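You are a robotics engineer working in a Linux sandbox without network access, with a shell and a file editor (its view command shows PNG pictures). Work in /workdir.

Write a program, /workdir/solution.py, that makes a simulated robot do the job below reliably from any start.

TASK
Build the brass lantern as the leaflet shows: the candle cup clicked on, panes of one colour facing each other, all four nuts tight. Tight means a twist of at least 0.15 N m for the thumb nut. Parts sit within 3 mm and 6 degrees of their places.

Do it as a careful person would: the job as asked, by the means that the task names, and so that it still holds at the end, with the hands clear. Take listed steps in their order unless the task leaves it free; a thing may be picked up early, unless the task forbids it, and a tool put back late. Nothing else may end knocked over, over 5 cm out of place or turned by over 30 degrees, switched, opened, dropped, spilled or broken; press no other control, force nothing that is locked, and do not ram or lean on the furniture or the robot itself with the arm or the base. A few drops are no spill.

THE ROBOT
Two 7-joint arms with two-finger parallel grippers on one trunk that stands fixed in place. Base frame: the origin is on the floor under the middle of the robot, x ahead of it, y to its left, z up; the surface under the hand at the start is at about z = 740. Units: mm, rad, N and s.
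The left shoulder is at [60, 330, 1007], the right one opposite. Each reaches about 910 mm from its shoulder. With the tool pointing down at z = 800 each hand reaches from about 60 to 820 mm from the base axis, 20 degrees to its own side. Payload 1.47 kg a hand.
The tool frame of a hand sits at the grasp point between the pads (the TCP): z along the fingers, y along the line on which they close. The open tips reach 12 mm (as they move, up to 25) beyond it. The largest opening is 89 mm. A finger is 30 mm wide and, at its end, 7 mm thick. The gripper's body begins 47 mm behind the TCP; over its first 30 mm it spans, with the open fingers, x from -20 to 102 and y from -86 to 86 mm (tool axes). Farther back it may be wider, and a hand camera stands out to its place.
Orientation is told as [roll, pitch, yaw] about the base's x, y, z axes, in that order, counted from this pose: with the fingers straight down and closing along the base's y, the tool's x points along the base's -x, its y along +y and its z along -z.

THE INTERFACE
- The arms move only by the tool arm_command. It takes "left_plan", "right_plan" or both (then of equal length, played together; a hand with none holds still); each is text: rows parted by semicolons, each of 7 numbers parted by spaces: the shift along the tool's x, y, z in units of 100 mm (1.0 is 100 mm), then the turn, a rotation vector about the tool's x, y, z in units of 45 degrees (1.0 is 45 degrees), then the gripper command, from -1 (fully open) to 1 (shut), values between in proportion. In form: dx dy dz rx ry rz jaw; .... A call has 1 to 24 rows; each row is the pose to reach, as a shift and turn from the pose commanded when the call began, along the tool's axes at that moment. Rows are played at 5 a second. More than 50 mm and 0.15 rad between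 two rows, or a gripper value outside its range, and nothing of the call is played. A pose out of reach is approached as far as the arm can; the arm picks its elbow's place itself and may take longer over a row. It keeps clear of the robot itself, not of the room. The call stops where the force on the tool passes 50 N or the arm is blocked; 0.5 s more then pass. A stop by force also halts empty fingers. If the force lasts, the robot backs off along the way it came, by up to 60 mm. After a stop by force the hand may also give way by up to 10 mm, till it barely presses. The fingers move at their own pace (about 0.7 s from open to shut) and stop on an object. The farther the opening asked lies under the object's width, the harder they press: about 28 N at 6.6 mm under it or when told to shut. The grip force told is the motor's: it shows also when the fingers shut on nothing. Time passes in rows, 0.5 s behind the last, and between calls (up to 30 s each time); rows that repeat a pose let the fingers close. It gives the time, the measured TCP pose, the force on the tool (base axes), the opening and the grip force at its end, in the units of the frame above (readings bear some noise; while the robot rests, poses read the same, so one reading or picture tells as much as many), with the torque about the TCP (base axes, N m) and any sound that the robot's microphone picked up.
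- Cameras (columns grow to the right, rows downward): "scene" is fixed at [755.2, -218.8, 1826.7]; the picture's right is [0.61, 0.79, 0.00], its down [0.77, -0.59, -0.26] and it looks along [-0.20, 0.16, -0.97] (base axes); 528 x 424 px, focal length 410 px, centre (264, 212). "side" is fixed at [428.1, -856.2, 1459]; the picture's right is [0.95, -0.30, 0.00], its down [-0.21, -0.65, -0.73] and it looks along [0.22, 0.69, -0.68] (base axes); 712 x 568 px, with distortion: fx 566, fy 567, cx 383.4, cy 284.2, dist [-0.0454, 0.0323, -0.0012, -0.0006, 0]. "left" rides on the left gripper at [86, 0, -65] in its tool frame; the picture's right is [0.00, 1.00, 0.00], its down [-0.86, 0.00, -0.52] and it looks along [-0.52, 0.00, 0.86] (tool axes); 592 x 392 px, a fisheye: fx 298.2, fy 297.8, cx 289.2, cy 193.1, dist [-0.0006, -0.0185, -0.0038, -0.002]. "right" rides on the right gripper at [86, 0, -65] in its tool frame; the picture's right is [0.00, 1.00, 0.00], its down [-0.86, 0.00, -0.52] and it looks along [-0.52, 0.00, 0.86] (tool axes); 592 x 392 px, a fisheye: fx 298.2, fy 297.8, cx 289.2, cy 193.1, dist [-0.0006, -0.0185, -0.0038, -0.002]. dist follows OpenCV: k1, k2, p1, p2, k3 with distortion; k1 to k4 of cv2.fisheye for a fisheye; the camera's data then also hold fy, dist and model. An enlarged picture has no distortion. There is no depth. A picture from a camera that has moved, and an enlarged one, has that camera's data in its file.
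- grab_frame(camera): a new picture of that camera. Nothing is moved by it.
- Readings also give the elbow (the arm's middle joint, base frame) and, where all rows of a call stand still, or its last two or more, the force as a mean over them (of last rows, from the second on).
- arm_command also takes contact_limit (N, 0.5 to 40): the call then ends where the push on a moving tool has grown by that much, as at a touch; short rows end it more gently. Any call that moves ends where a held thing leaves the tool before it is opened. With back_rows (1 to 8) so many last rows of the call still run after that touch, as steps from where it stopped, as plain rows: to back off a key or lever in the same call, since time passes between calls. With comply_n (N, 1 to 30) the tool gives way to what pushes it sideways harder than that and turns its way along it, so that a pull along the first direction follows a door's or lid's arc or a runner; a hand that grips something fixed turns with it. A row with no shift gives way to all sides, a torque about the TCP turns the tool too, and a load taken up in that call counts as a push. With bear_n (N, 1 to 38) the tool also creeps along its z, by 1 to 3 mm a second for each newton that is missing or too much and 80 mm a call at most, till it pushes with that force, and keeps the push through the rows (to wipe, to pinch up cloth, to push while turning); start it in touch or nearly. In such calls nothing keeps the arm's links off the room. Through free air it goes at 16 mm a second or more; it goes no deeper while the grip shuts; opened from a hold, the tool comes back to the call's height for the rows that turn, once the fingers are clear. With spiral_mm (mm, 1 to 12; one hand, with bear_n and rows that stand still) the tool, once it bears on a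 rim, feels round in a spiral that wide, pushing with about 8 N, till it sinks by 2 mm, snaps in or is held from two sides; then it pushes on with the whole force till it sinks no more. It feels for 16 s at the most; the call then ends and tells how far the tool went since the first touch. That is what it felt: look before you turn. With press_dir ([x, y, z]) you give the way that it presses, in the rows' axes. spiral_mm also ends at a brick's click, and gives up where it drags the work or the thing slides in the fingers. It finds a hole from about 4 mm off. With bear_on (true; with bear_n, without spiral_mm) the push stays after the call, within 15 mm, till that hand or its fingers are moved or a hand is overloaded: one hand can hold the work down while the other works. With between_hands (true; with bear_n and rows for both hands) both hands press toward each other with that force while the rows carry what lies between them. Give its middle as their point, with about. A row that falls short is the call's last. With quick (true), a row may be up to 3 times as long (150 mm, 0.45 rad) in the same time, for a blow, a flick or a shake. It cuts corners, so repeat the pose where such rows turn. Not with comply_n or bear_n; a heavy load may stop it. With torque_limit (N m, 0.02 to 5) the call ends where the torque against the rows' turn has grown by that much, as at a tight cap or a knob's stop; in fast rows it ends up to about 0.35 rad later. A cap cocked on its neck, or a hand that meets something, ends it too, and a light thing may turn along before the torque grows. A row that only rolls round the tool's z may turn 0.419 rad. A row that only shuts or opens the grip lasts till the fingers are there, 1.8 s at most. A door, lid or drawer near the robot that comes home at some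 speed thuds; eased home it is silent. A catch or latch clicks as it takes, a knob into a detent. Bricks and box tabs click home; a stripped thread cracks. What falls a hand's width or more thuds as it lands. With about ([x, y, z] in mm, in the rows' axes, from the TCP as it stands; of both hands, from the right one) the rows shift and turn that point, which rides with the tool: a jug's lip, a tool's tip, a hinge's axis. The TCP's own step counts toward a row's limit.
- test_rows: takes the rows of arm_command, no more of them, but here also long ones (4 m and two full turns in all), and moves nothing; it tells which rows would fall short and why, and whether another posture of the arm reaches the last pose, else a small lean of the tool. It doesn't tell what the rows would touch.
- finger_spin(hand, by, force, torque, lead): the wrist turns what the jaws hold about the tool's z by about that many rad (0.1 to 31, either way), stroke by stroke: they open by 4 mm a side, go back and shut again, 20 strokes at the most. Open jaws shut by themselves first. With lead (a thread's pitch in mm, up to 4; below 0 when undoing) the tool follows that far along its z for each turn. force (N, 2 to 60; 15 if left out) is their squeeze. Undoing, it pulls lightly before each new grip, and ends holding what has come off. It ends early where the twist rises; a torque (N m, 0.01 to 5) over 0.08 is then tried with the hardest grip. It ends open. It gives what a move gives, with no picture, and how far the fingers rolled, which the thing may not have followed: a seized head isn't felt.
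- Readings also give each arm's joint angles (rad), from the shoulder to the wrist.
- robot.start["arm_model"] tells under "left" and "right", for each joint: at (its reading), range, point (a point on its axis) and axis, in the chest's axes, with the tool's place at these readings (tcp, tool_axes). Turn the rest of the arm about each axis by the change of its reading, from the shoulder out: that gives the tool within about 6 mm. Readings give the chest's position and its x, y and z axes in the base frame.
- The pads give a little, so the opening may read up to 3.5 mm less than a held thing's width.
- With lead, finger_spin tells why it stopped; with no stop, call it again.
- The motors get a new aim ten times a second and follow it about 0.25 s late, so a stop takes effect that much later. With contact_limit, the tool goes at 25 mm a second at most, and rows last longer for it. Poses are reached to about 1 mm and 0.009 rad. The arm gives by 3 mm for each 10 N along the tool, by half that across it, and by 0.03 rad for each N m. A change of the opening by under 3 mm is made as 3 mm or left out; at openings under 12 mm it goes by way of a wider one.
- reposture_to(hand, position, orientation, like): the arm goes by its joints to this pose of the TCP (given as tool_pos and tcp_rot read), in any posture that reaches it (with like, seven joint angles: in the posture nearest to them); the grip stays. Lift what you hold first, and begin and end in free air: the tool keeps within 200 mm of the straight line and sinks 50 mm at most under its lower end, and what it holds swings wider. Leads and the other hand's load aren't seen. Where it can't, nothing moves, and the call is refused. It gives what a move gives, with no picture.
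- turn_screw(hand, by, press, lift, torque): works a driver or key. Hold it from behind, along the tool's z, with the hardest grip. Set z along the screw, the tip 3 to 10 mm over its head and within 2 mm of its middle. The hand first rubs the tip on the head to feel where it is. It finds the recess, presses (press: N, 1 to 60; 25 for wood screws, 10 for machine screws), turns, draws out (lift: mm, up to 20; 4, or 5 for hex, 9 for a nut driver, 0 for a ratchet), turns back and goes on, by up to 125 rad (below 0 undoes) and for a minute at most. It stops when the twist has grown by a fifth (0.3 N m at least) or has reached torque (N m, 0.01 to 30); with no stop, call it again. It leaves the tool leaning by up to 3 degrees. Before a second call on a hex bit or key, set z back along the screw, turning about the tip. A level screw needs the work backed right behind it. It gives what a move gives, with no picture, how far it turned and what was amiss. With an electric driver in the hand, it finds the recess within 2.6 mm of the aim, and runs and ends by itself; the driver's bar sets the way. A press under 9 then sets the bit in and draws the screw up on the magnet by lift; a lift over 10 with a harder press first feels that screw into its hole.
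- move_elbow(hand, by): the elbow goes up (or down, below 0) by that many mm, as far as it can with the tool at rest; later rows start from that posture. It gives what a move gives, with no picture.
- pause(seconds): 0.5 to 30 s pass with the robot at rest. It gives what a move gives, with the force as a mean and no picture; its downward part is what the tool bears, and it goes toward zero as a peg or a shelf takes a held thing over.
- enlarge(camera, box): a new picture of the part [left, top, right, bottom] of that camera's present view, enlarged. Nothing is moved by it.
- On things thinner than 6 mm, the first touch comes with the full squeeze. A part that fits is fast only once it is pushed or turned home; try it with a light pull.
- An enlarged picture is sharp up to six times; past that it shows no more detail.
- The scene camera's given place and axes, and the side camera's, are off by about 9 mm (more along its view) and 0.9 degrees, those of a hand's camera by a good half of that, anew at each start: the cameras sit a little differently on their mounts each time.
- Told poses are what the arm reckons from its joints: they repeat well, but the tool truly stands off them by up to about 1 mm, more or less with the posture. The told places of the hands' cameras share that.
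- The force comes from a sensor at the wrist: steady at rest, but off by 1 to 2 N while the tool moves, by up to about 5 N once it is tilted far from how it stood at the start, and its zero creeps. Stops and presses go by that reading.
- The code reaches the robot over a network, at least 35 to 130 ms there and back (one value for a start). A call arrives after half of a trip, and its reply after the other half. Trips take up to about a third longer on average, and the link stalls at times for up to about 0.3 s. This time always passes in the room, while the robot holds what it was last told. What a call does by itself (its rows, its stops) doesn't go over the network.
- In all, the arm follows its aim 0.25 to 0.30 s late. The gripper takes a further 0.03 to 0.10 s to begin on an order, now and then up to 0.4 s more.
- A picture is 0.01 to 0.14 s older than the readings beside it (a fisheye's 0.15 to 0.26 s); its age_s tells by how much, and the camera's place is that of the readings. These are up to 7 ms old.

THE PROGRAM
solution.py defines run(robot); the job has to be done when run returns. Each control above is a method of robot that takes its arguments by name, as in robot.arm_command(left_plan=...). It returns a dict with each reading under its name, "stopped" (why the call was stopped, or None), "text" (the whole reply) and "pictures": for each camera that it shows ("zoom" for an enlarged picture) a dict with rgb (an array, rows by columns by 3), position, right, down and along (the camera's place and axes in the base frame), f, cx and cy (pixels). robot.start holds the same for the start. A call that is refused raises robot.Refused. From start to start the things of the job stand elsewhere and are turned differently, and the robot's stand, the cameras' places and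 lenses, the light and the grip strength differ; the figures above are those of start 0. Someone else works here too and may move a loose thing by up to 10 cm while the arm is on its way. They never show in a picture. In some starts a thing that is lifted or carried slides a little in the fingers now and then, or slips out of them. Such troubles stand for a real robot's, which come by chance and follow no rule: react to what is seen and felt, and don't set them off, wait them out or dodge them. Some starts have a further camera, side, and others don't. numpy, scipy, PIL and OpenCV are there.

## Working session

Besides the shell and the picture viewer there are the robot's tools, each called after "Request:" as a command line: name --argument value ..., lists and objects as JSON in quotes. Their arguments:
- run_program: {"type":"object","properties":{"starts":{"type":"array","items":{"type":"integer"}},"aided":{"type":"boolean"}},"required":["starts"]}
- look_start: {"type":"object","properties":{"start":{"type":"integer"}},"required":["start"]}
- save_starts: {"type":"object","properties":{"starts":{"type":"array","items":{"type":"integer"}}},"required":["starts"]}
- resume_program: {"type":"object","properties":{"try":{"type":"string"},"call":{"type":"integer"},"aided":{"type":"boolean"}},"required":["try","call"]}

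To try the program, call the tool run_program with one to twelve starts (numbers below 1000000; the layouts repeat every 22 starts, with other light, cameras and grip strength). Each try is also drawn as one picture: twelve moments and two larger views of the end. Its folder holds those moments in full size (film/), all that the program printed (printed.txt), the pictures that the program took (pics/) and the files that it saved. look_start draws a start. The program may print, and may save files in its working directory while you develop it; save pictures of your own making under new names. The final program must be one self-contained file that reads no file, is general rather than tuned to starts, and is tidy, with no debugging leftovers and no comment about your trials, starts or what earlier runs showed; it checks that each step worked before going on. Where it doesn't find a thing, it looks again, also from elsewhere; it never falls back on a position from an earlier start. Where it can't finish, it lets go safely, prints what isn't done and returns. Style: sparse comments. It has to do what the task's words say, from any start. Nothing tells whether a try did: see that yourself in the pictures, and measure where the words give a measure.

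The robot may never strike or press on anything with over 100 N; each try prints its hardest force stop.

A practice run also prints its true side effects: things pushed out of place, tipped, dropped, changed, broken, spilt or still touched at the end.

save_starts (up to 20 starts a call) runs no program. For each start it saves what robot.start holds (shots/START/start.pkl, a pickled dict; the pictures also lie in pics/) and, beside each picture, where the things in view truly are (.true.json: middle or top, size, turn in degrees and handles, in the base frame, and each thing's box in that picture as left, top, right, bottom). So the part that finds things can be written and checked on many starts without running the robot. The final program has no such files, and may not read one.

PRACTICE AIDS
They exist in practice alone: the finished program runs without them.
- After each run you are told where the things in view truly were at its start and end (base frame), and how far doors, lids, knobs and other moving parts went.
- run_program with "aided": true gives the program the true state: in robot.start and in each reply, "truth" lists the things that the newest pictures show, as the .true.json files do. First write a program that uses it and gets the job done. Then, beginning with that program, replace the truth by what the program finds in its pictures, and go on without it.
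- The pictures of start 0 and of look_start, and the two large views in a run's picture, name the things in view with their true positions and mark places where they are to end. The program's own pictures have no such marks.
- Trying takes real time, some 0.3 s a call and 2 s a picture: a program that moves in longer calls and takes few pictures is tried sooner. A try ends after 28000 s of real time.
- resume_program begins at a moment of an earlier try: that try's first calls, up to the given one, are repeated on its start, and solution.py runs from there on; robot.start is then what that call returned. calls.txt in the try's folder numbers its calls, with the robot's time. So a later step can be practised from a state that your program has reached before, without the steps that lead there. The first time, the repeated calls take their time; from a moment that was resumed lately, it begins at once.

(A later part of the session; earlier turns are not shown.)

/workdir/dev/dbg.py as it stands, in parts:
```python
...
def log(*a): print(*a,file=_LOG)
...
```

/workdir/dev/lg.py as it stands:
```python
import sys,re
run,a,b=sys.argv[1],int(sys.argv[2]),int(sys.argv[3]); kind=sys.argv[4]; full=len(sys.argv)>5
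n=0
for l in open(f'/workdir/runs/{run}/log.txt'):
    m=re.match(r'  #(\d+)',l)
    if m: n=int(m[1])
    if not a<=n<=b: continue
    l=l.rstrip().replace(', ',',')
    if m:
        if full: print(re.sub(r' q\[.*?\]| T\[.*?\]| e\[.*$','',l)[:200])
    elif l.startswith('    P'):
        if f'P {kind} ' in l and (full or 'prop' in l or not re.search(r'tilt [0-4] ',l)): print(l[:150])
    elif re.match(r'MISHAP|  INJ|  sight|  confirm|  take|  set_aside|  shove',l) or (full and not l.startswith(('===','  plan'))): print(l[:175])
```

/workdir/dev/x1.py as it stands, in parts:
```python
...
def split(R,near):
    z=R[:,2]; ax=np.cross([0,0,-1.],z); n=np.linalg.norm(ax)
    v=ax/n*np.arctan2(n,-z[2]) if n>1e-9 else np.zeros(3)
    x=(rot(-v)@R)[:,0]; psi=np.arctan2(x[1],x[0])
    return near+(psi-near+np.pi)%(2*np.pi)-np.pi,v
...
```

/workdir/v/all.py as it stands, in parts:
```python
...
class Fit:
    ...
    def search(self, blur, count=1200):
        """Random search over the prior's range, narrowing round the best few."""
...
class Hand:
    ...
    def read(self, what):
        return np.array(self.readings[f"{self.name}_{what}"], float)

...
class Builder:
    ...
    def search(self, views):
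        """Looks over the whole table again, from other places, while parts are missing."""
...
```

```bash
cd /workdir; cat > dev/t48.py <<'E'
import re,glob,sys
for f in sorted(glob.glob('/workdir/runs/%s*/log.txt'%sys.argv[1])):
    L=open(f).read().split('\n')
    for i,l in enumerate(L):
        if l.startswith('  sight pan'):
            nxt=[]
            for x in L[i+1:i+16]:
                if x.startswith(('MISHAP','  take','  sight','  plan')): break
                nxt.append(x)
            fe=[x for x in nxt if x.startswith('  feel')]
            if len(fe)==2:
                pl=[x for x in L[max(0,i-14):i] if x.startswith('  plan') and 'cost' in x and ' left ' in x]
                k=[j for j,x in enumerate(nxt) if x.startswith('  feel')][1]
                ops=[re.search(r'-> (\[.*?\]).*op([\d.]+)',x).groups() for x in nxt[k-1:k+3] if x.startswith('  #')]
                ok='MISS' if any('missed' in x for x in nxt) else 'ok'
                print(f.split('/')[3][-2:],re.search(r'#(\d+)',nxt[0])[1],ok,l[8:13],l[l.index('truth'):],'feel %.1f'%float(fe[1].split()[2]),[(o[0].split(',')[2][:-1],o[1]) for o in ops], pl and re.search(r"'(\[.*?R\[.*?\])', (\d+)",pl[-1]).groups())
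E
python3 dev/t48.py 023 | sed 's/, /,/g'; python3 dev/lg.py 023_start72 512 521 pane f | cut -c1-170;  python3 dev/lg.py 023_start71 440 456 pane f | cut -c1-220; grep '#444\|#446' runs/023_start71/log.txt
```

```text
66 305 ok panel truth d[-0.4,-1.2,-0.4] yaw -103.0 tilt 101 z[739.0,756.0] feel 3.9 [(' 772.5','51.8'),(' 774.3','51.8'),(' 774.3','36.0')] ('[0.2,-30.1,18.0] R[-87.4,-25.1,25.1]','52')
66 320 ok panel truth d[-0.6,-0.3,-0.5] yaw -180.0 tilt 90 z[740.0,743.0] feel 4.4 [(' 766.5','51.8'),(' 768.5','51.8'),(' 768.6','36.0')] ('[-27.8,-29.5,18.0] R[-89.0,-15.7,15.7]','52')
66 634 MISS panel truth d[-0.2,0.3,0.1] yaw -4.0 tilt 106 z[739.0,753.0] feel 6.4 [(' 773.3','51.8'),(' 775.6','51.8'),(' 775.6','0.0')] ('[-29.2,-29.5,18.0] R[20.5,116.4,116.4]','44')
66 668 MISS panel truth d[0.6,-0.9,0.5] yaw -4.0 tilt 106 z[739.0,753.0] feel 7.1 [(' 773.6','51.8'),(' 775.1','51.8'),(' 775.6','0.0')] ('[-29.2,-29.5,18.0] R[20.5,116.4,116.4]','52')
66 701 MISS panel truth d[-0.4,-0.8,-0.2] yaw -3.0 tilt 104 z[739.0,752.0] feel 5.6 [(' 772.5','51.8'),(' 774.6','51.8'),(' 774.3','0.0')] ('[-29.2,-29.5,18.0] R[-89.0,15.7,-15.7]','44')
67 307 ok panel truth d[0.4,0.4,1.2] yaw -56.0 tilt 90 z[740.0,743.0] feel 4.0 [(' 768.2','52.0'),(' 770.4','52.0'),(' 770.4','36.0')] ('[-40.8,-29.5,18.0] R[20.5,-116.4,-116.4]','52')
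67 367 ok pane  truth d[1.1,0.6,1.3] yaw -116.0 tilt 90 z[762.0,765.0] feel 2.9 [(' 779.5','88.8'),(' 784.6','88.8'),(' 785.0','72.5')] ('[29.9,-23.6,36.0] R[-89.0,15.7,-15.7]','88')
67 394 ok pane  truth d[0.0,-1.2,1.4] yaw -144.0 tilt 90 z[762.0,765.0] feel -0.5 [(' 776.1','87.5'),(' 781.6','87.5'),(' 782.7','72.5')] ('[29.9,-23.6,36.0] R[20.5,116.4,116.4]','88')
67 459 MISS pane  truth d[1.1,-1.3,2.2] yaw -98.0 tilt 110 z[748.0,778.0] feel 10.2 [(' 786.8','88.8'),(' 791.8','88.8'),(' 793.4','0.0')] ('[-42.9,23.6,36.0] R[89.0,-15.7,-15.7]','88')
67 485 ok pane  truth d[1.1,0.6,0.0] yaw -100.0 tilt 90 z[762.0,765.0] feel -0.2 [(' 775.4','88.0'),(' 780.7','88.0'),(' 780.8','72.5')] ('[29.9,-23.6,36.0] R[-89.0,15.7,-15.7]','88')
69 315 ok panel truth d[-0.2,0.3,-0.6] yaw -89.0 tilt 90 z[749.0,752.0] feel 0.2 [(' 771.2','52.0'),(' 773.2','52.0'),(' 773.1','36.0')] ('[-27.8,-29.5,18.0] R[-89.0,-15.7,15.7]','52')
71 427 ok pane  truth d[0.1,1.7,1.0] yaw -93.0 tilt 90 z[740.0,754.0] feel 0.7 [(' 756.0','88.8'),(' 761.2','88.8'),(' 761.3','72.5')] ('[29.9,-23.6,36.0] R[20.5,116.4,116.4]','88')
72 287 ok panel truth d[1.1,-2.2,0.7] yaw -93.0 tilt 90 z[749.0,752.0] feel 0.3 [(' 772.0','52.0'),(' 773.6','52.0'),(' 773.7','36.5')] []
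72 444 MISS pane  truth d[0.3,1.4,0.5] yaw -103.0 tilt 75 z[748.0,774.0] feel 6.7 [(' 784.5','80.0'),(' 787.1','80.0'),(' 791.3','0.0')] ('[31.8,-24.7,36.0] R[31.3,-109.2,-109.2]','80')
72 514 MISS pane  truth d[0.8,1.0,1.0] yaw -91.0 tilt 90 z[740.0,754.0] feel 5.5 [(' 768.2','88.8'),(' 772.8','88.8'),(' 779.1','0.0')] ('[29.9,-23.6,36.0] R[20.5,116.4,116.4]','88')
72 539 MISS pane  truth d[0.9,1.2,0.6] yaw -93.0 tilt 90 z[740.0,754.0] feel 6.0 [(' 768.2','87.5'),(' 773.3','87.5'),(' 779.8','0.0')] ('[29.9,-23.6,36.0] R[20.5,116.4,116.4]','88')
72 563 ok pane  truth d[0.5,-0.6,0.8] yaw -93.0 tilt 90 z[740.0,754.0] feel 0.9 [(' 755.9','88.0'),(' 761.4','87.5'),(' 761.3','72.5')] ('[-29.9,-23.6,36.0] R[-89.0,-15.7,15.7]','88')
  #512 1118s/1229 l arm_c n18  -> [688.2,201.6,823.5] F[0.5,-0.1,-0.2] op88.8/0.1 
  sight pane [724.8,200.4,748.3] R[-65.2,-72.0,63.5] scores [0.75] truth d[0.8,1.0,1.0] yaw -91.0 tilt 90 z[740.0,754.0]
  #514 1119s/1231 l arm_c n2  -> [688.9,210.4,811.1] F[0.5,-0.2,-0.1] op88.8/0.1 
  #515 1122s/1233 l arm_c n8 {'contact_limit': 4} -> [688.9,228.1,775.2] F[0.5,-0.2,0.1] op88.8/0.1 
  feel -> 0.2792784025189662 1.6s
  #516 1124s/1234 l arm_c n5 {'contact_limit': 3} -> [689.4,229.3,768.2] F[-0.2,0.0,1.6] op88.8/0.9 ['stopped in row 5']
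  feel -> 5.546455828374731 1.2s
  #517 1124s/1235 l arm_c n2  -> [688.8,227.1,772.8] F[0.4,-0.2,-0.3] op88.8/0.1 
  #518 1126s/1236 l arm_c n1  -> [690.4,224.5,779.1] F[-2.0,-1.7,9.0] op0.0/22.1 
  #519 1128s/1237 l arm_c n1  -> [690.8,224.6,778.6] F[0.4,-0.2,-0.3] op87.5/0.2 
  #520 1130s/1238 l arm_c n3  -> [688.1,203.1,825.0] F[0.3,-0.1,0.0] op87.5/0.1 
  !! close_in the fingers missed the pane
  !! take the fingers missed the pane
  !! hand_over the fingers missed the pane
HANDOVER fail 520 pane ['left','right'] [688.8,201.0,748.0] truth d[-19.2,3.0,1.0] yaw -93.0 tilt 90 z[740.0,754.0]
MISHAP 520 try 5 the fingers missed the pane
  #521 1133s/1240 l arm_c n14  -> [675.1,166.8,910.2] F[0.4,-0.2,-0.4] op87.5/0.1 
  #440 918s/1053 l arm_c n1  -> [538.1,177.2,834.5] F[-0.9,-0.1,0.1] op80.3/0.0 
  #441 919s/1055 l arm_c n3  -> [528.1,204.3,876.1] F[-0.9,-0.2,-0.2] op80.3/0.1 
HANDOVER post 441 pane ['right','left'] [571.8,185.9,829.7] truth d[-1.2,-0.1,0.7] yaw 31.0 tilt 55 z[795.0,863.0]
  take -> ('right','[-13.0,0.0,78.6] R[0.0,180.0,0.0]') 0.0s
  #442 923s/1058 l arm_c n15  -> [350.1,439.6,1020.4] F[-0.8,-0.5,0.1] op80.3/0.0 
  #443 924s/1059 r arm_c n7  -> [595.8,157.9,1028.3] F[0.0,0.2,-0.8] op3.3/25.2 ['right hand out of reach,approached as far as the arm can: row 5 (row 5: joint 1 at its end (1 is at the shoulder); sho
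  #444 925s/1060 r arm_c n1  -> [595.6,158.3,1028.6] F[0.2,0.0,-0.9] op3.3/25.1 
MISHAP 444 try 2 the right hand was stopped: fell short
  take -> ('right','[-13.0,0.0,78.6] R[0.0,180.0,0.0]') 0.0s
  #445 926s/1061 r arm_c n2  -> [595.8,158.1,1034.1] F[0.2,-0.1,-0.7] op3.3/24.8 ['right hand out of reach,approached as far as the arm can: row 1 (row 1: joint 1 at its end (1 is at the shoulder); sh
  #446 927s/1062 r arm_c n1  -> [595.8,158.1,1033.9] F[0.3,-0.1,-0.8] op3.3/24.9 
MISHAP 446 try 3 the right hand was stopped: fell short
  take -> ('right','[-13.0,0.0,78.6] R[0.0,180.0,0.0]') 0.0s
  #447 928s/1062 r arm_c n2  -> [596.1,156.9,1039.9] F[0.2,0.0,-0.7] op3.3/25.5 ['right hand out of reach,approached as far as the arm can: row 1 (row 1: joint 1 at its end (1 is at the shoulder); sho
  #448 929s/1063 r arm_c n1  -> [596.2,156.8,1039.8] F[0.3,0.0,-0.6] op3.3/25.6 
MISHAP 448 try 4 the right hand was stopped: fell short
  take -> ('right','[-13.0,0.0,78.6] R[0.0,180.0,0.0]') 0.0s
  #449 930s/1064 r arm_c n2  -> [595.8,155.8,1045.1] F[0.3,-0.1,-0.8] op3.3/25.0 ['right hand out of reach,approached as far as the arm can: row 1 (row 1: joint 1 at its end (1 is at the shoulder); sh
  #450 930s/1065 r arm_c n1  -> [595.7,155.8,1044.9] F[0.5,0.0,-0.8] op3.3/25.2 
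MISHAP 450 try 5 the right hand was stopped: fell short
  take -> ('right','[-13.0,0.0,78.6] R[0.0,180.0,0.0]') 0.0s
  #451 931s/1066 r arm_c n2  -> [596.2,155.7,1050.3] F[0.4,0.0,-0.8] op3.3/25.4 ['right hand out of reach,approached as far as the arm can: row 1 (row 1: joint 1 at its end (1 is at the shoulder); sho
  #452 932s/1066 r arm_c n1  -> [596.2,155.6,1050.4] F[0.3,0.0,-0.8] op3.3/25.2 
MISHAP 452 try 6 the right hand was stopped: fell short
  take -> ('right','[-13.0,0.0,78.6] R[0.0,180.0,0.0]') 0.0s
  #453 933s/1067 r arm_c n2  -> [596.5,154.6,1055.6] F[0.4,0.0,-0.8] op3.3/25.5 ['right hand out of reach,approached as far as the arm can: row 1 (row 1: joint 1 at its end (1 is at the shoulder); sho
  #454 938s/1072 r repos n1 {'position': [522.1879443494198,-646.1997851012197,1052.0],'like': [-0.6,0.3,0,2.2,0,1.4,0],'orientation': [0,0,2.5415926535897935]} -> [522.4,-646.0,1052.1] F[0.0,-0.1,-0.
  #455 942s/1075 r arm_c n13  -> [567.7,-320.4,984.0] F[0.0,-0.5,-0.6] op3.3/25.0 
  #456 945s/1078 r arm_c n13  -> [608.8,-26.9,983.5] F[0.1,0.0,-0.7] op3.3/25.7 
  #444 925s/1060 r arm_c n1  -> [595.6, 158.3, 1028.6] F[0.2, 0.0, -0.9] T[0.09, 0.07, 0.03] op3.3/25.1 q[3.1, -1.3, -1.6, 1.0, -0.5, 1.2, 0.1]  e[-0.2, 0.4, 0.3][-0.03, -0.16, 0.08]
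  #446 927s/1062 r arm_c n1  -> [595.8, 158.1, 1033.9] F[0.3, -0.1, -0.8] T[0.09, 0.07, 0.04] op3.3/24.9 q[3.1, -1.3, -1.6, 1.0, -0.5, 1.2, 0.1]  e[0.0, 0.0, -0.2][-0.0, -0.0, 0.0]
```

```bash
cd /workdir; wc -l src/*.py; cat src/a_base.py src/b_shape.py src/c_parts.py
```

```text
    83 src/a_base.py
    82 src/b_shape.py
   138 src/c_parts.py
   216 src/d_fit.py
   238 src/e_hand.py
   316 src/f_find.py
   221 src/g_plan.py
   916 src/h_job.py
  2210 total
"""Builds the brass lantern: cup, candle, posts, pierced panels, panes, roof, thumb nuts."""
from collections import namedtuple
from contextlib import suppress
from copy import copy
from functools import lru_cache
from itertools import islice, product, takewhile

import cv2
import numpy as np
from numpy.linalg import inv, norm
from scipy.ndimage import gaussian_filter, map_coordinates, maximum_filter1d
from scipy.optimize import least_squares
from scipy.spatial import ConvexHull, cKDTree
from scipy.spatial.distance import cdist
from scipy.spatial.transform import Rotation

TABLE = 740.0
BOARD = 749.0
X, Y, Z = np.eye(3)
DEG = np.pi / 180
RANDOM = np.random.default_rng(0)


# ---------------------------------------------------------------- geometry

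def rot(vector):
    return Rotation.from_rotvec(vector).as_matrix()


def rotvec(R):
    return Rotation.from_matrix(R[:3, :3]).as_rotvec()


def frame(p=(0, 0, 0), R=np.eye(3)):
    T = np.eye(4)
    T[:3, :3], T[:3, 3] = R, p
    return T


def rigid(T):
    u, _, vt = np.linalg.svd(T[:3, :3])
    return frame(T[:3, 3], u @ vt)


def shift(x=0.0, y=0.0, z=0.0):
    return frame((x, y, z))


def turn(axis, angle):
    return frame(R=rot(axis * angle))


def apply(T, points):
    return np.asarray(points, float) @ T[:3, :3].T + T[:3, 3]


def unit(v):
    return v / (norm(v, axis=-1, keepdims=True) + 1e-12)


def dot(a, b):
    return (a * b).sum(-1)


def wrap(angle, period=2 * np.pi):
    return (angle + period / 2) % period - period / 2


def heading(v):
    return np.arctan2(v[1], v[0])


def upright(T, height=0.0):
    """The pose without its tilt, taken out about the point at that height."""
    return frame(apply(T, height * Z) - height * Z) @ turn(Z, heading(T[:3, 0]))


def between(a, b):
    """The shortest rotation vector that takes direction a to direction b."""
    axis = np.cross(a, b)
    return unit(axis) * np.arctan2(norm(axis), a @ b)


# ---------------------------------------------------------------- shapes

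class Shape:
    """Convex solids for hiding and clearance, and points on edges for fitting to pictures."""

    def __init__(self, spacing=1.5):
        self.spacing = spacing
        self.solids, self.rows = [], []

    def line(self, a, b, left, right=None, smooth=False):
        a, b = np.asarray(a, float), np.asarray(b, float)
        count = int(norm(b - a) / self.spacing + 0.8)
        for t in (np.arange(count) + 0.5) / count:
            self.rows.append([*(a + (b - a) * t), *unit(b - a), *left, *(left if right is None else right), smooth])

    def loop(self, points, normal):
        for a, b in zip(points, np.roll(points, -1, 0)):
            self.line(a, b, normal)

    def stack(self, levels, edges=True):
        """A solid through a pile of polygons, each counter-clockwise seen from the next."""
        levels = np.asarray(levels, float)
        axis = unit(np.cross(levels[0, 1] - levels[0, 0], levels[0, 2] - levels[0, 1]))
        along = np.roll(levels, -1, 1) - levels
        faces = unit(np.cross(along[:-1], levels[1:] - levels[:-1]))
        count = levels.shape[1]
        for low, high, sides in zip(levels, levels[1:], faces):
            if (high[0] - low[0]) @ axis > 0.01:
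                step = max(1, count // 16)
                normals = np.vstack([sides[::step], -axis, axis])
                corners = np.vstack([low[::step], high[::step]])
                self.solids.append((normals, (np.vstack([low, high]) @ normals.T).max(0), corners))
        if edges:
            caps = np.concatenate([np.tile(-axis, (1, count, 1)), faces, np.tile(axis, (1, count, 1))])
            for i, level in enumerate(levels):
                for j in range(count):
                    under, over = caps[i, j], caps[i + 1, j]
                    self.line(level[j], level[j] + along[i, j], under, over, under @ over > 0.9)
                    if i < len(faces):
                        beside = faces[i, j - 1]
                        self.line(level[j], levels[i + 1, j], beside, over, beside @ over > 0.8)
        return self

    def lathe(self, profile, sides=32, at=(0, 0), edges=True):
        return self.stack([polygon(r, z, sides, at) for r, z in profile], edges)

    def box(self, low, high, edges=False):
        (a, b, c), (d, e, f) = np.minimum(low, high), np.maximum(low, high)
        return self.stack([[(a, b, z), (d, b, z), (d, e, z), (a, e, z)] for z in (c, f)], edges)

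    def done(self):
        rows = np.array(self.rows, float).reshape(-1, 13)
        self.points, self.tangents, self.left, self.right = (rows[:, i:i + 3] for i in (0, 3, 6, 9))
        self.smooth = rows[:, 12] > 0
        self.corners = np.vstack([solid[2] for solid in self.solids])
        halves = np.vstack([(c + np.roll(c, k, 0)) / 2 for _, _, c in self.solids for k in (1, len(c) // 2)])
        self.hull = np.vstack([self.corners, halves, self.points[::4]])
        self.middle = (self.corners.min(0) + self.corners.max(0)) / 2
        self.radius = norm(self.corners - self.middle, axis=1).max()
        return self

    def hides(self, eye, points):
        hidden = np.zeros(len(points), bool)
        for normals, offsets, _ in self.solids:
            gap = offsets - 0.15 - normals @ eye
            rate = (points - eye) @ normals.T
            with np.errstate(divide="ignore", invalid="ignore"):
                t = gap / rate
            enter = np.where(rate < 0, t, 0).max(1)
            hidden |= np.maximum(enter, 0) < np.minimum(np.where(rate > 0, t, 1).min(1), 1)
        return hidden

    def distance(self, points):
        return np.min([(points @ normals.T - offsets).max(1) for normals, offsets, _ in self.solids], 0)


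def polygon(r, z, sides=32, at=(0, 0)):
    angles = (np.arange(sides) + 0.5) * 2 * np.pi / sides
    r = r / np.cos(np.pi / sides) if sides == 4 else r
    return np.c_[at[0] + r * np.cos(angles), at[1] + r * np.sin(angles), np.full(sides, z)]


RODS = np.array([(50, 50), (50, -50), (-50, 50), (-50, -50)], float)
RING, PEGS = (-85, 72), list(product((5, 75), (67, 133)))
HOLDERS = [(x, y) for x in (-99, -33, 33, 99) for y in (-60, 60)]
FLOOR_Z, POST_TOP_Z, ROOF_TOP_Z, ROD_TOP_Z = 24.0, 134.0, 137.0, 152.0


def foot_shape():
    shape = Shape(2).lathe([(69.9, 3.2), (69.9, 9.2)], 4).lathe([(68.1, 12.1), (63, FLOOR_Z)], 4)
    shape.box((-60, -60, 0), (60, 60, 12))
    for at in RODS:
        shape.lathe([(3, FLOOR_Z), (3, 131.8)], 4, at).lathe([(3, 131.8), (3, 150.4), (2, ROD_TOP_Z)], 16, at)
    return shape.lathe([(4, FLOOR_Z), (4, 31.8), (2.8, 33)], 16).done()


def cup_shape():
    shape = Shape().lathe([(19, 0), (19, 10)]).lathe([(13.5, 10), (13.5, 27)])
    shape.loop(polygon(11.9, 27), Z)
    return shape.done()


def post_shape():
    shape = Shape().lathe([(9, 0), (9, 110)], 4, edges=False)
    for quarter in range(4):
        R = rot(Z * quarter * np.pi / 2)
        shape.line(R @ [9, 9, 0], R @ [9, 9, 110], R @ X, R @ Y)
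        for side in (1, -1):
            shape.line(R @ [9, 2 * side, 5], R @ [9, 2 * side, 105], R @ X)
        for z, out in ((0, -Z), (110, Z)):
            shape.line(R @ [5.5, -3.75, z], R @ [5.5, 3.75, z], out)
            shape.line(R @ [4.45, -4.45, z], R @ [4.45, 4.45, z], out)
            for side in (1, -1):
                mouth = R @ [9, 3.75 * side, z]
                shape.line(mouth, R @ [9, 9 * side, z], R @ X, out)
                shape.line(mouth, R @ [9, 2 * side, z] - 5 * out, R @ X)
                shape.line(mouth, R @ [5.5, 3.75 * side, z], out)
    return shape.done()


def sheet_shape(height, pierced):
    outline = [(-42.5, 0), (42.5, 0), (44, 5), (44, height - 5),
               (42.5, height), (-42.5, height), (-44, height - 5), (-44, 5)]
    shape = Shape(2).stack([[(x, y, z) for x, z in outline] for y in (1.5, -1.5)])
    for x in np.arange(-28, 29, 14) if pierced else ():
        for y in (1.5, -1.5):
            shape.loop(np.array([(x - 4.5, y, 18), (x, y, 8), (x + 4.5, y, 18), (x, y, 28)]), unit(y * Y))
    return shape.done()


def roof_shape():
    shape = Shape(2).lathe([(64, 0), (64, 3)], 4)
    for at in RODS:
        shape.loop(polygon(4, 3, 16, at), Z)
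    shape.lathe([(34, 3), (33.5, 20), (30, 30), (23, 38), (11, 45)], 16, edges=False)
    return shape.lathe([(12, 45), (12, 67.3), (6, 72), (0.5, 74)]).done()


def nut_shape():
    shape = Shape().lathe([(7.4, 0), (7.4, 12)]).lathe([(12.4, 12), (12.4, 24)]).lathe([(11, 24), (1, 33)])
    shape.loop(polygon(3.8, 0, 16), -Z)
    return shape.done()


def board_shape():
    shape = Shape(3).box((-125, -160, 0), (125, 160, 9), edges=True).lathe([(14.5, 9), (14.5, 22)], 16, RING)
    shape.loop(polygon(11, 22, 16, RING), Z)
    for at in PEGS:
        shape.lathe([(3, 9), (3, 45)], 4, at, edges=False)
    return shape.done()


def rack_shape():
    shape = Shape(4).box((-125, -125, 0), (125, 125, 9), edges=True)
    for x, y in HOLDERS:
        shape.box((x - 6, y - 49, 9), (x + 6, y + 49, 23), edges=True)
    return shape.done()


SHAPES = {
    "foot": foot_shape(), "cup": cup_shape(), "post": post_shape(), "roof": roof_shape(),
    "candle": Shape().lathe([(8.5, 0), (10.5, 2), (10.5, 58), (8.5, 60)]).done(),
    "panel": sheet_shape(36, True), "pane": sheet_shape(72, False),
    "nut": nut_shape(), "board": board_shape(), "rack": rack_shape(),
    "wick": Shape(0.3).lathe([(0.8, 60.5), (0.8, 66)], 8).done(),
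    "thread": Shape(0.5).lathe([(3, ROOF_TOP_Z), (3, 150.4), (2, ROD_TOP_Z)], 16).done(),
}


def merged(items):
    """One shape out of several (shape, pose) pairs."""
    whole = Shape()
    whole.rows = np.vstack([np.c_[apply(T, s.points), np.hstack([v @ T[:3, :3].T for v in (s.tangents, s.left, s.right)]),
                                  s.smooth] for s, T in items])
    for shape, T in items:
        for normals, offsets, corners in shape.solids:
            turned = normals @ T[:3, :3].T
            whole.solids.append((turned, offsets + turned @ T[:3, 3], apply(T, corners)))
    return whole.done()


def tip_depth(opening):
    """How far the fingertips reach beyond the TCP."""
    return np.sqrt(55 ** 2 - (opening / 2 - 9) ** 2) - 29.9


@lru_cache(maxsize=None)
def gripper_shape(opening):
    shape, tip, y = Shape(), tip_depth(opening), opening / 2
    for side in (1, -1):
        shape.box((-15, side * y, tip - 38), (15, side * (y + 7), tip))
        shape.box((-9, side * y, tip - 38), (9, side * (y + 13), tip - 9))
        link = [(y + 1, tip - 37), (y + 16, tip - 38), (51 + 0.8 * y, tip - 60 - 0.4 * y),
                (51 + 0.8 * y, tip - 74 - 0.3 * y), (45, -92), (min(y + 1, 22), -47)]
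        shape.stack([[(x, side * v, z) for v, z in link[::-side]] for x in (-16, 16)], edges=False)
    shape.stack([[(-x, -51, z), (x, -51, z), (x, 51, z), (-x, 51, z)] for x, z in ((38, -155), (24, -47))], edges=False)
    shape.lathe([(95, -300), (95, -215), (48, -190), (48, -155)], 8, edges=False)
    for half, outline in ((15, [(72, -78), (97, -64), (108, -88), (88, -102)]),
                          (6, [(32, -114), (78, -86), (84, -96), (32, -128)])):
        shape.stack([[(x, v, z) for x, z in outline] for v in (-half, half)], edges=False)
    return shape.done()


@lru_cache(maxsize=None)
def finger_shape(opening):
    """What of the gripper can hide things from its own camera."""
    shape = Shape()
    shape.solids = gripper_shape(opening).solids[:7]
    return shape.done()


def finger_outline():
    """The edges of the wide open fingers that their camera sees against the room."""
    shape, y = Shape(0.7).box((-1, -1, -1), (1, 1, 1)), 44.42
    for side in (1, -1):
        for line in (((15, y + 6.9, 2), (15, y + 6.9, 8)), ((15, y + 2, 9.7), (15, y + 5.5, 9.7)),
                     ((-10, y, 10.5), (10, y, 10.5)), ((-15.1, y, -20), (-15.1, y, 7))):
            shape.line(*np.array(line) * [1, side, 1], X)
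    shape.done().radius = 50
    return shape
```

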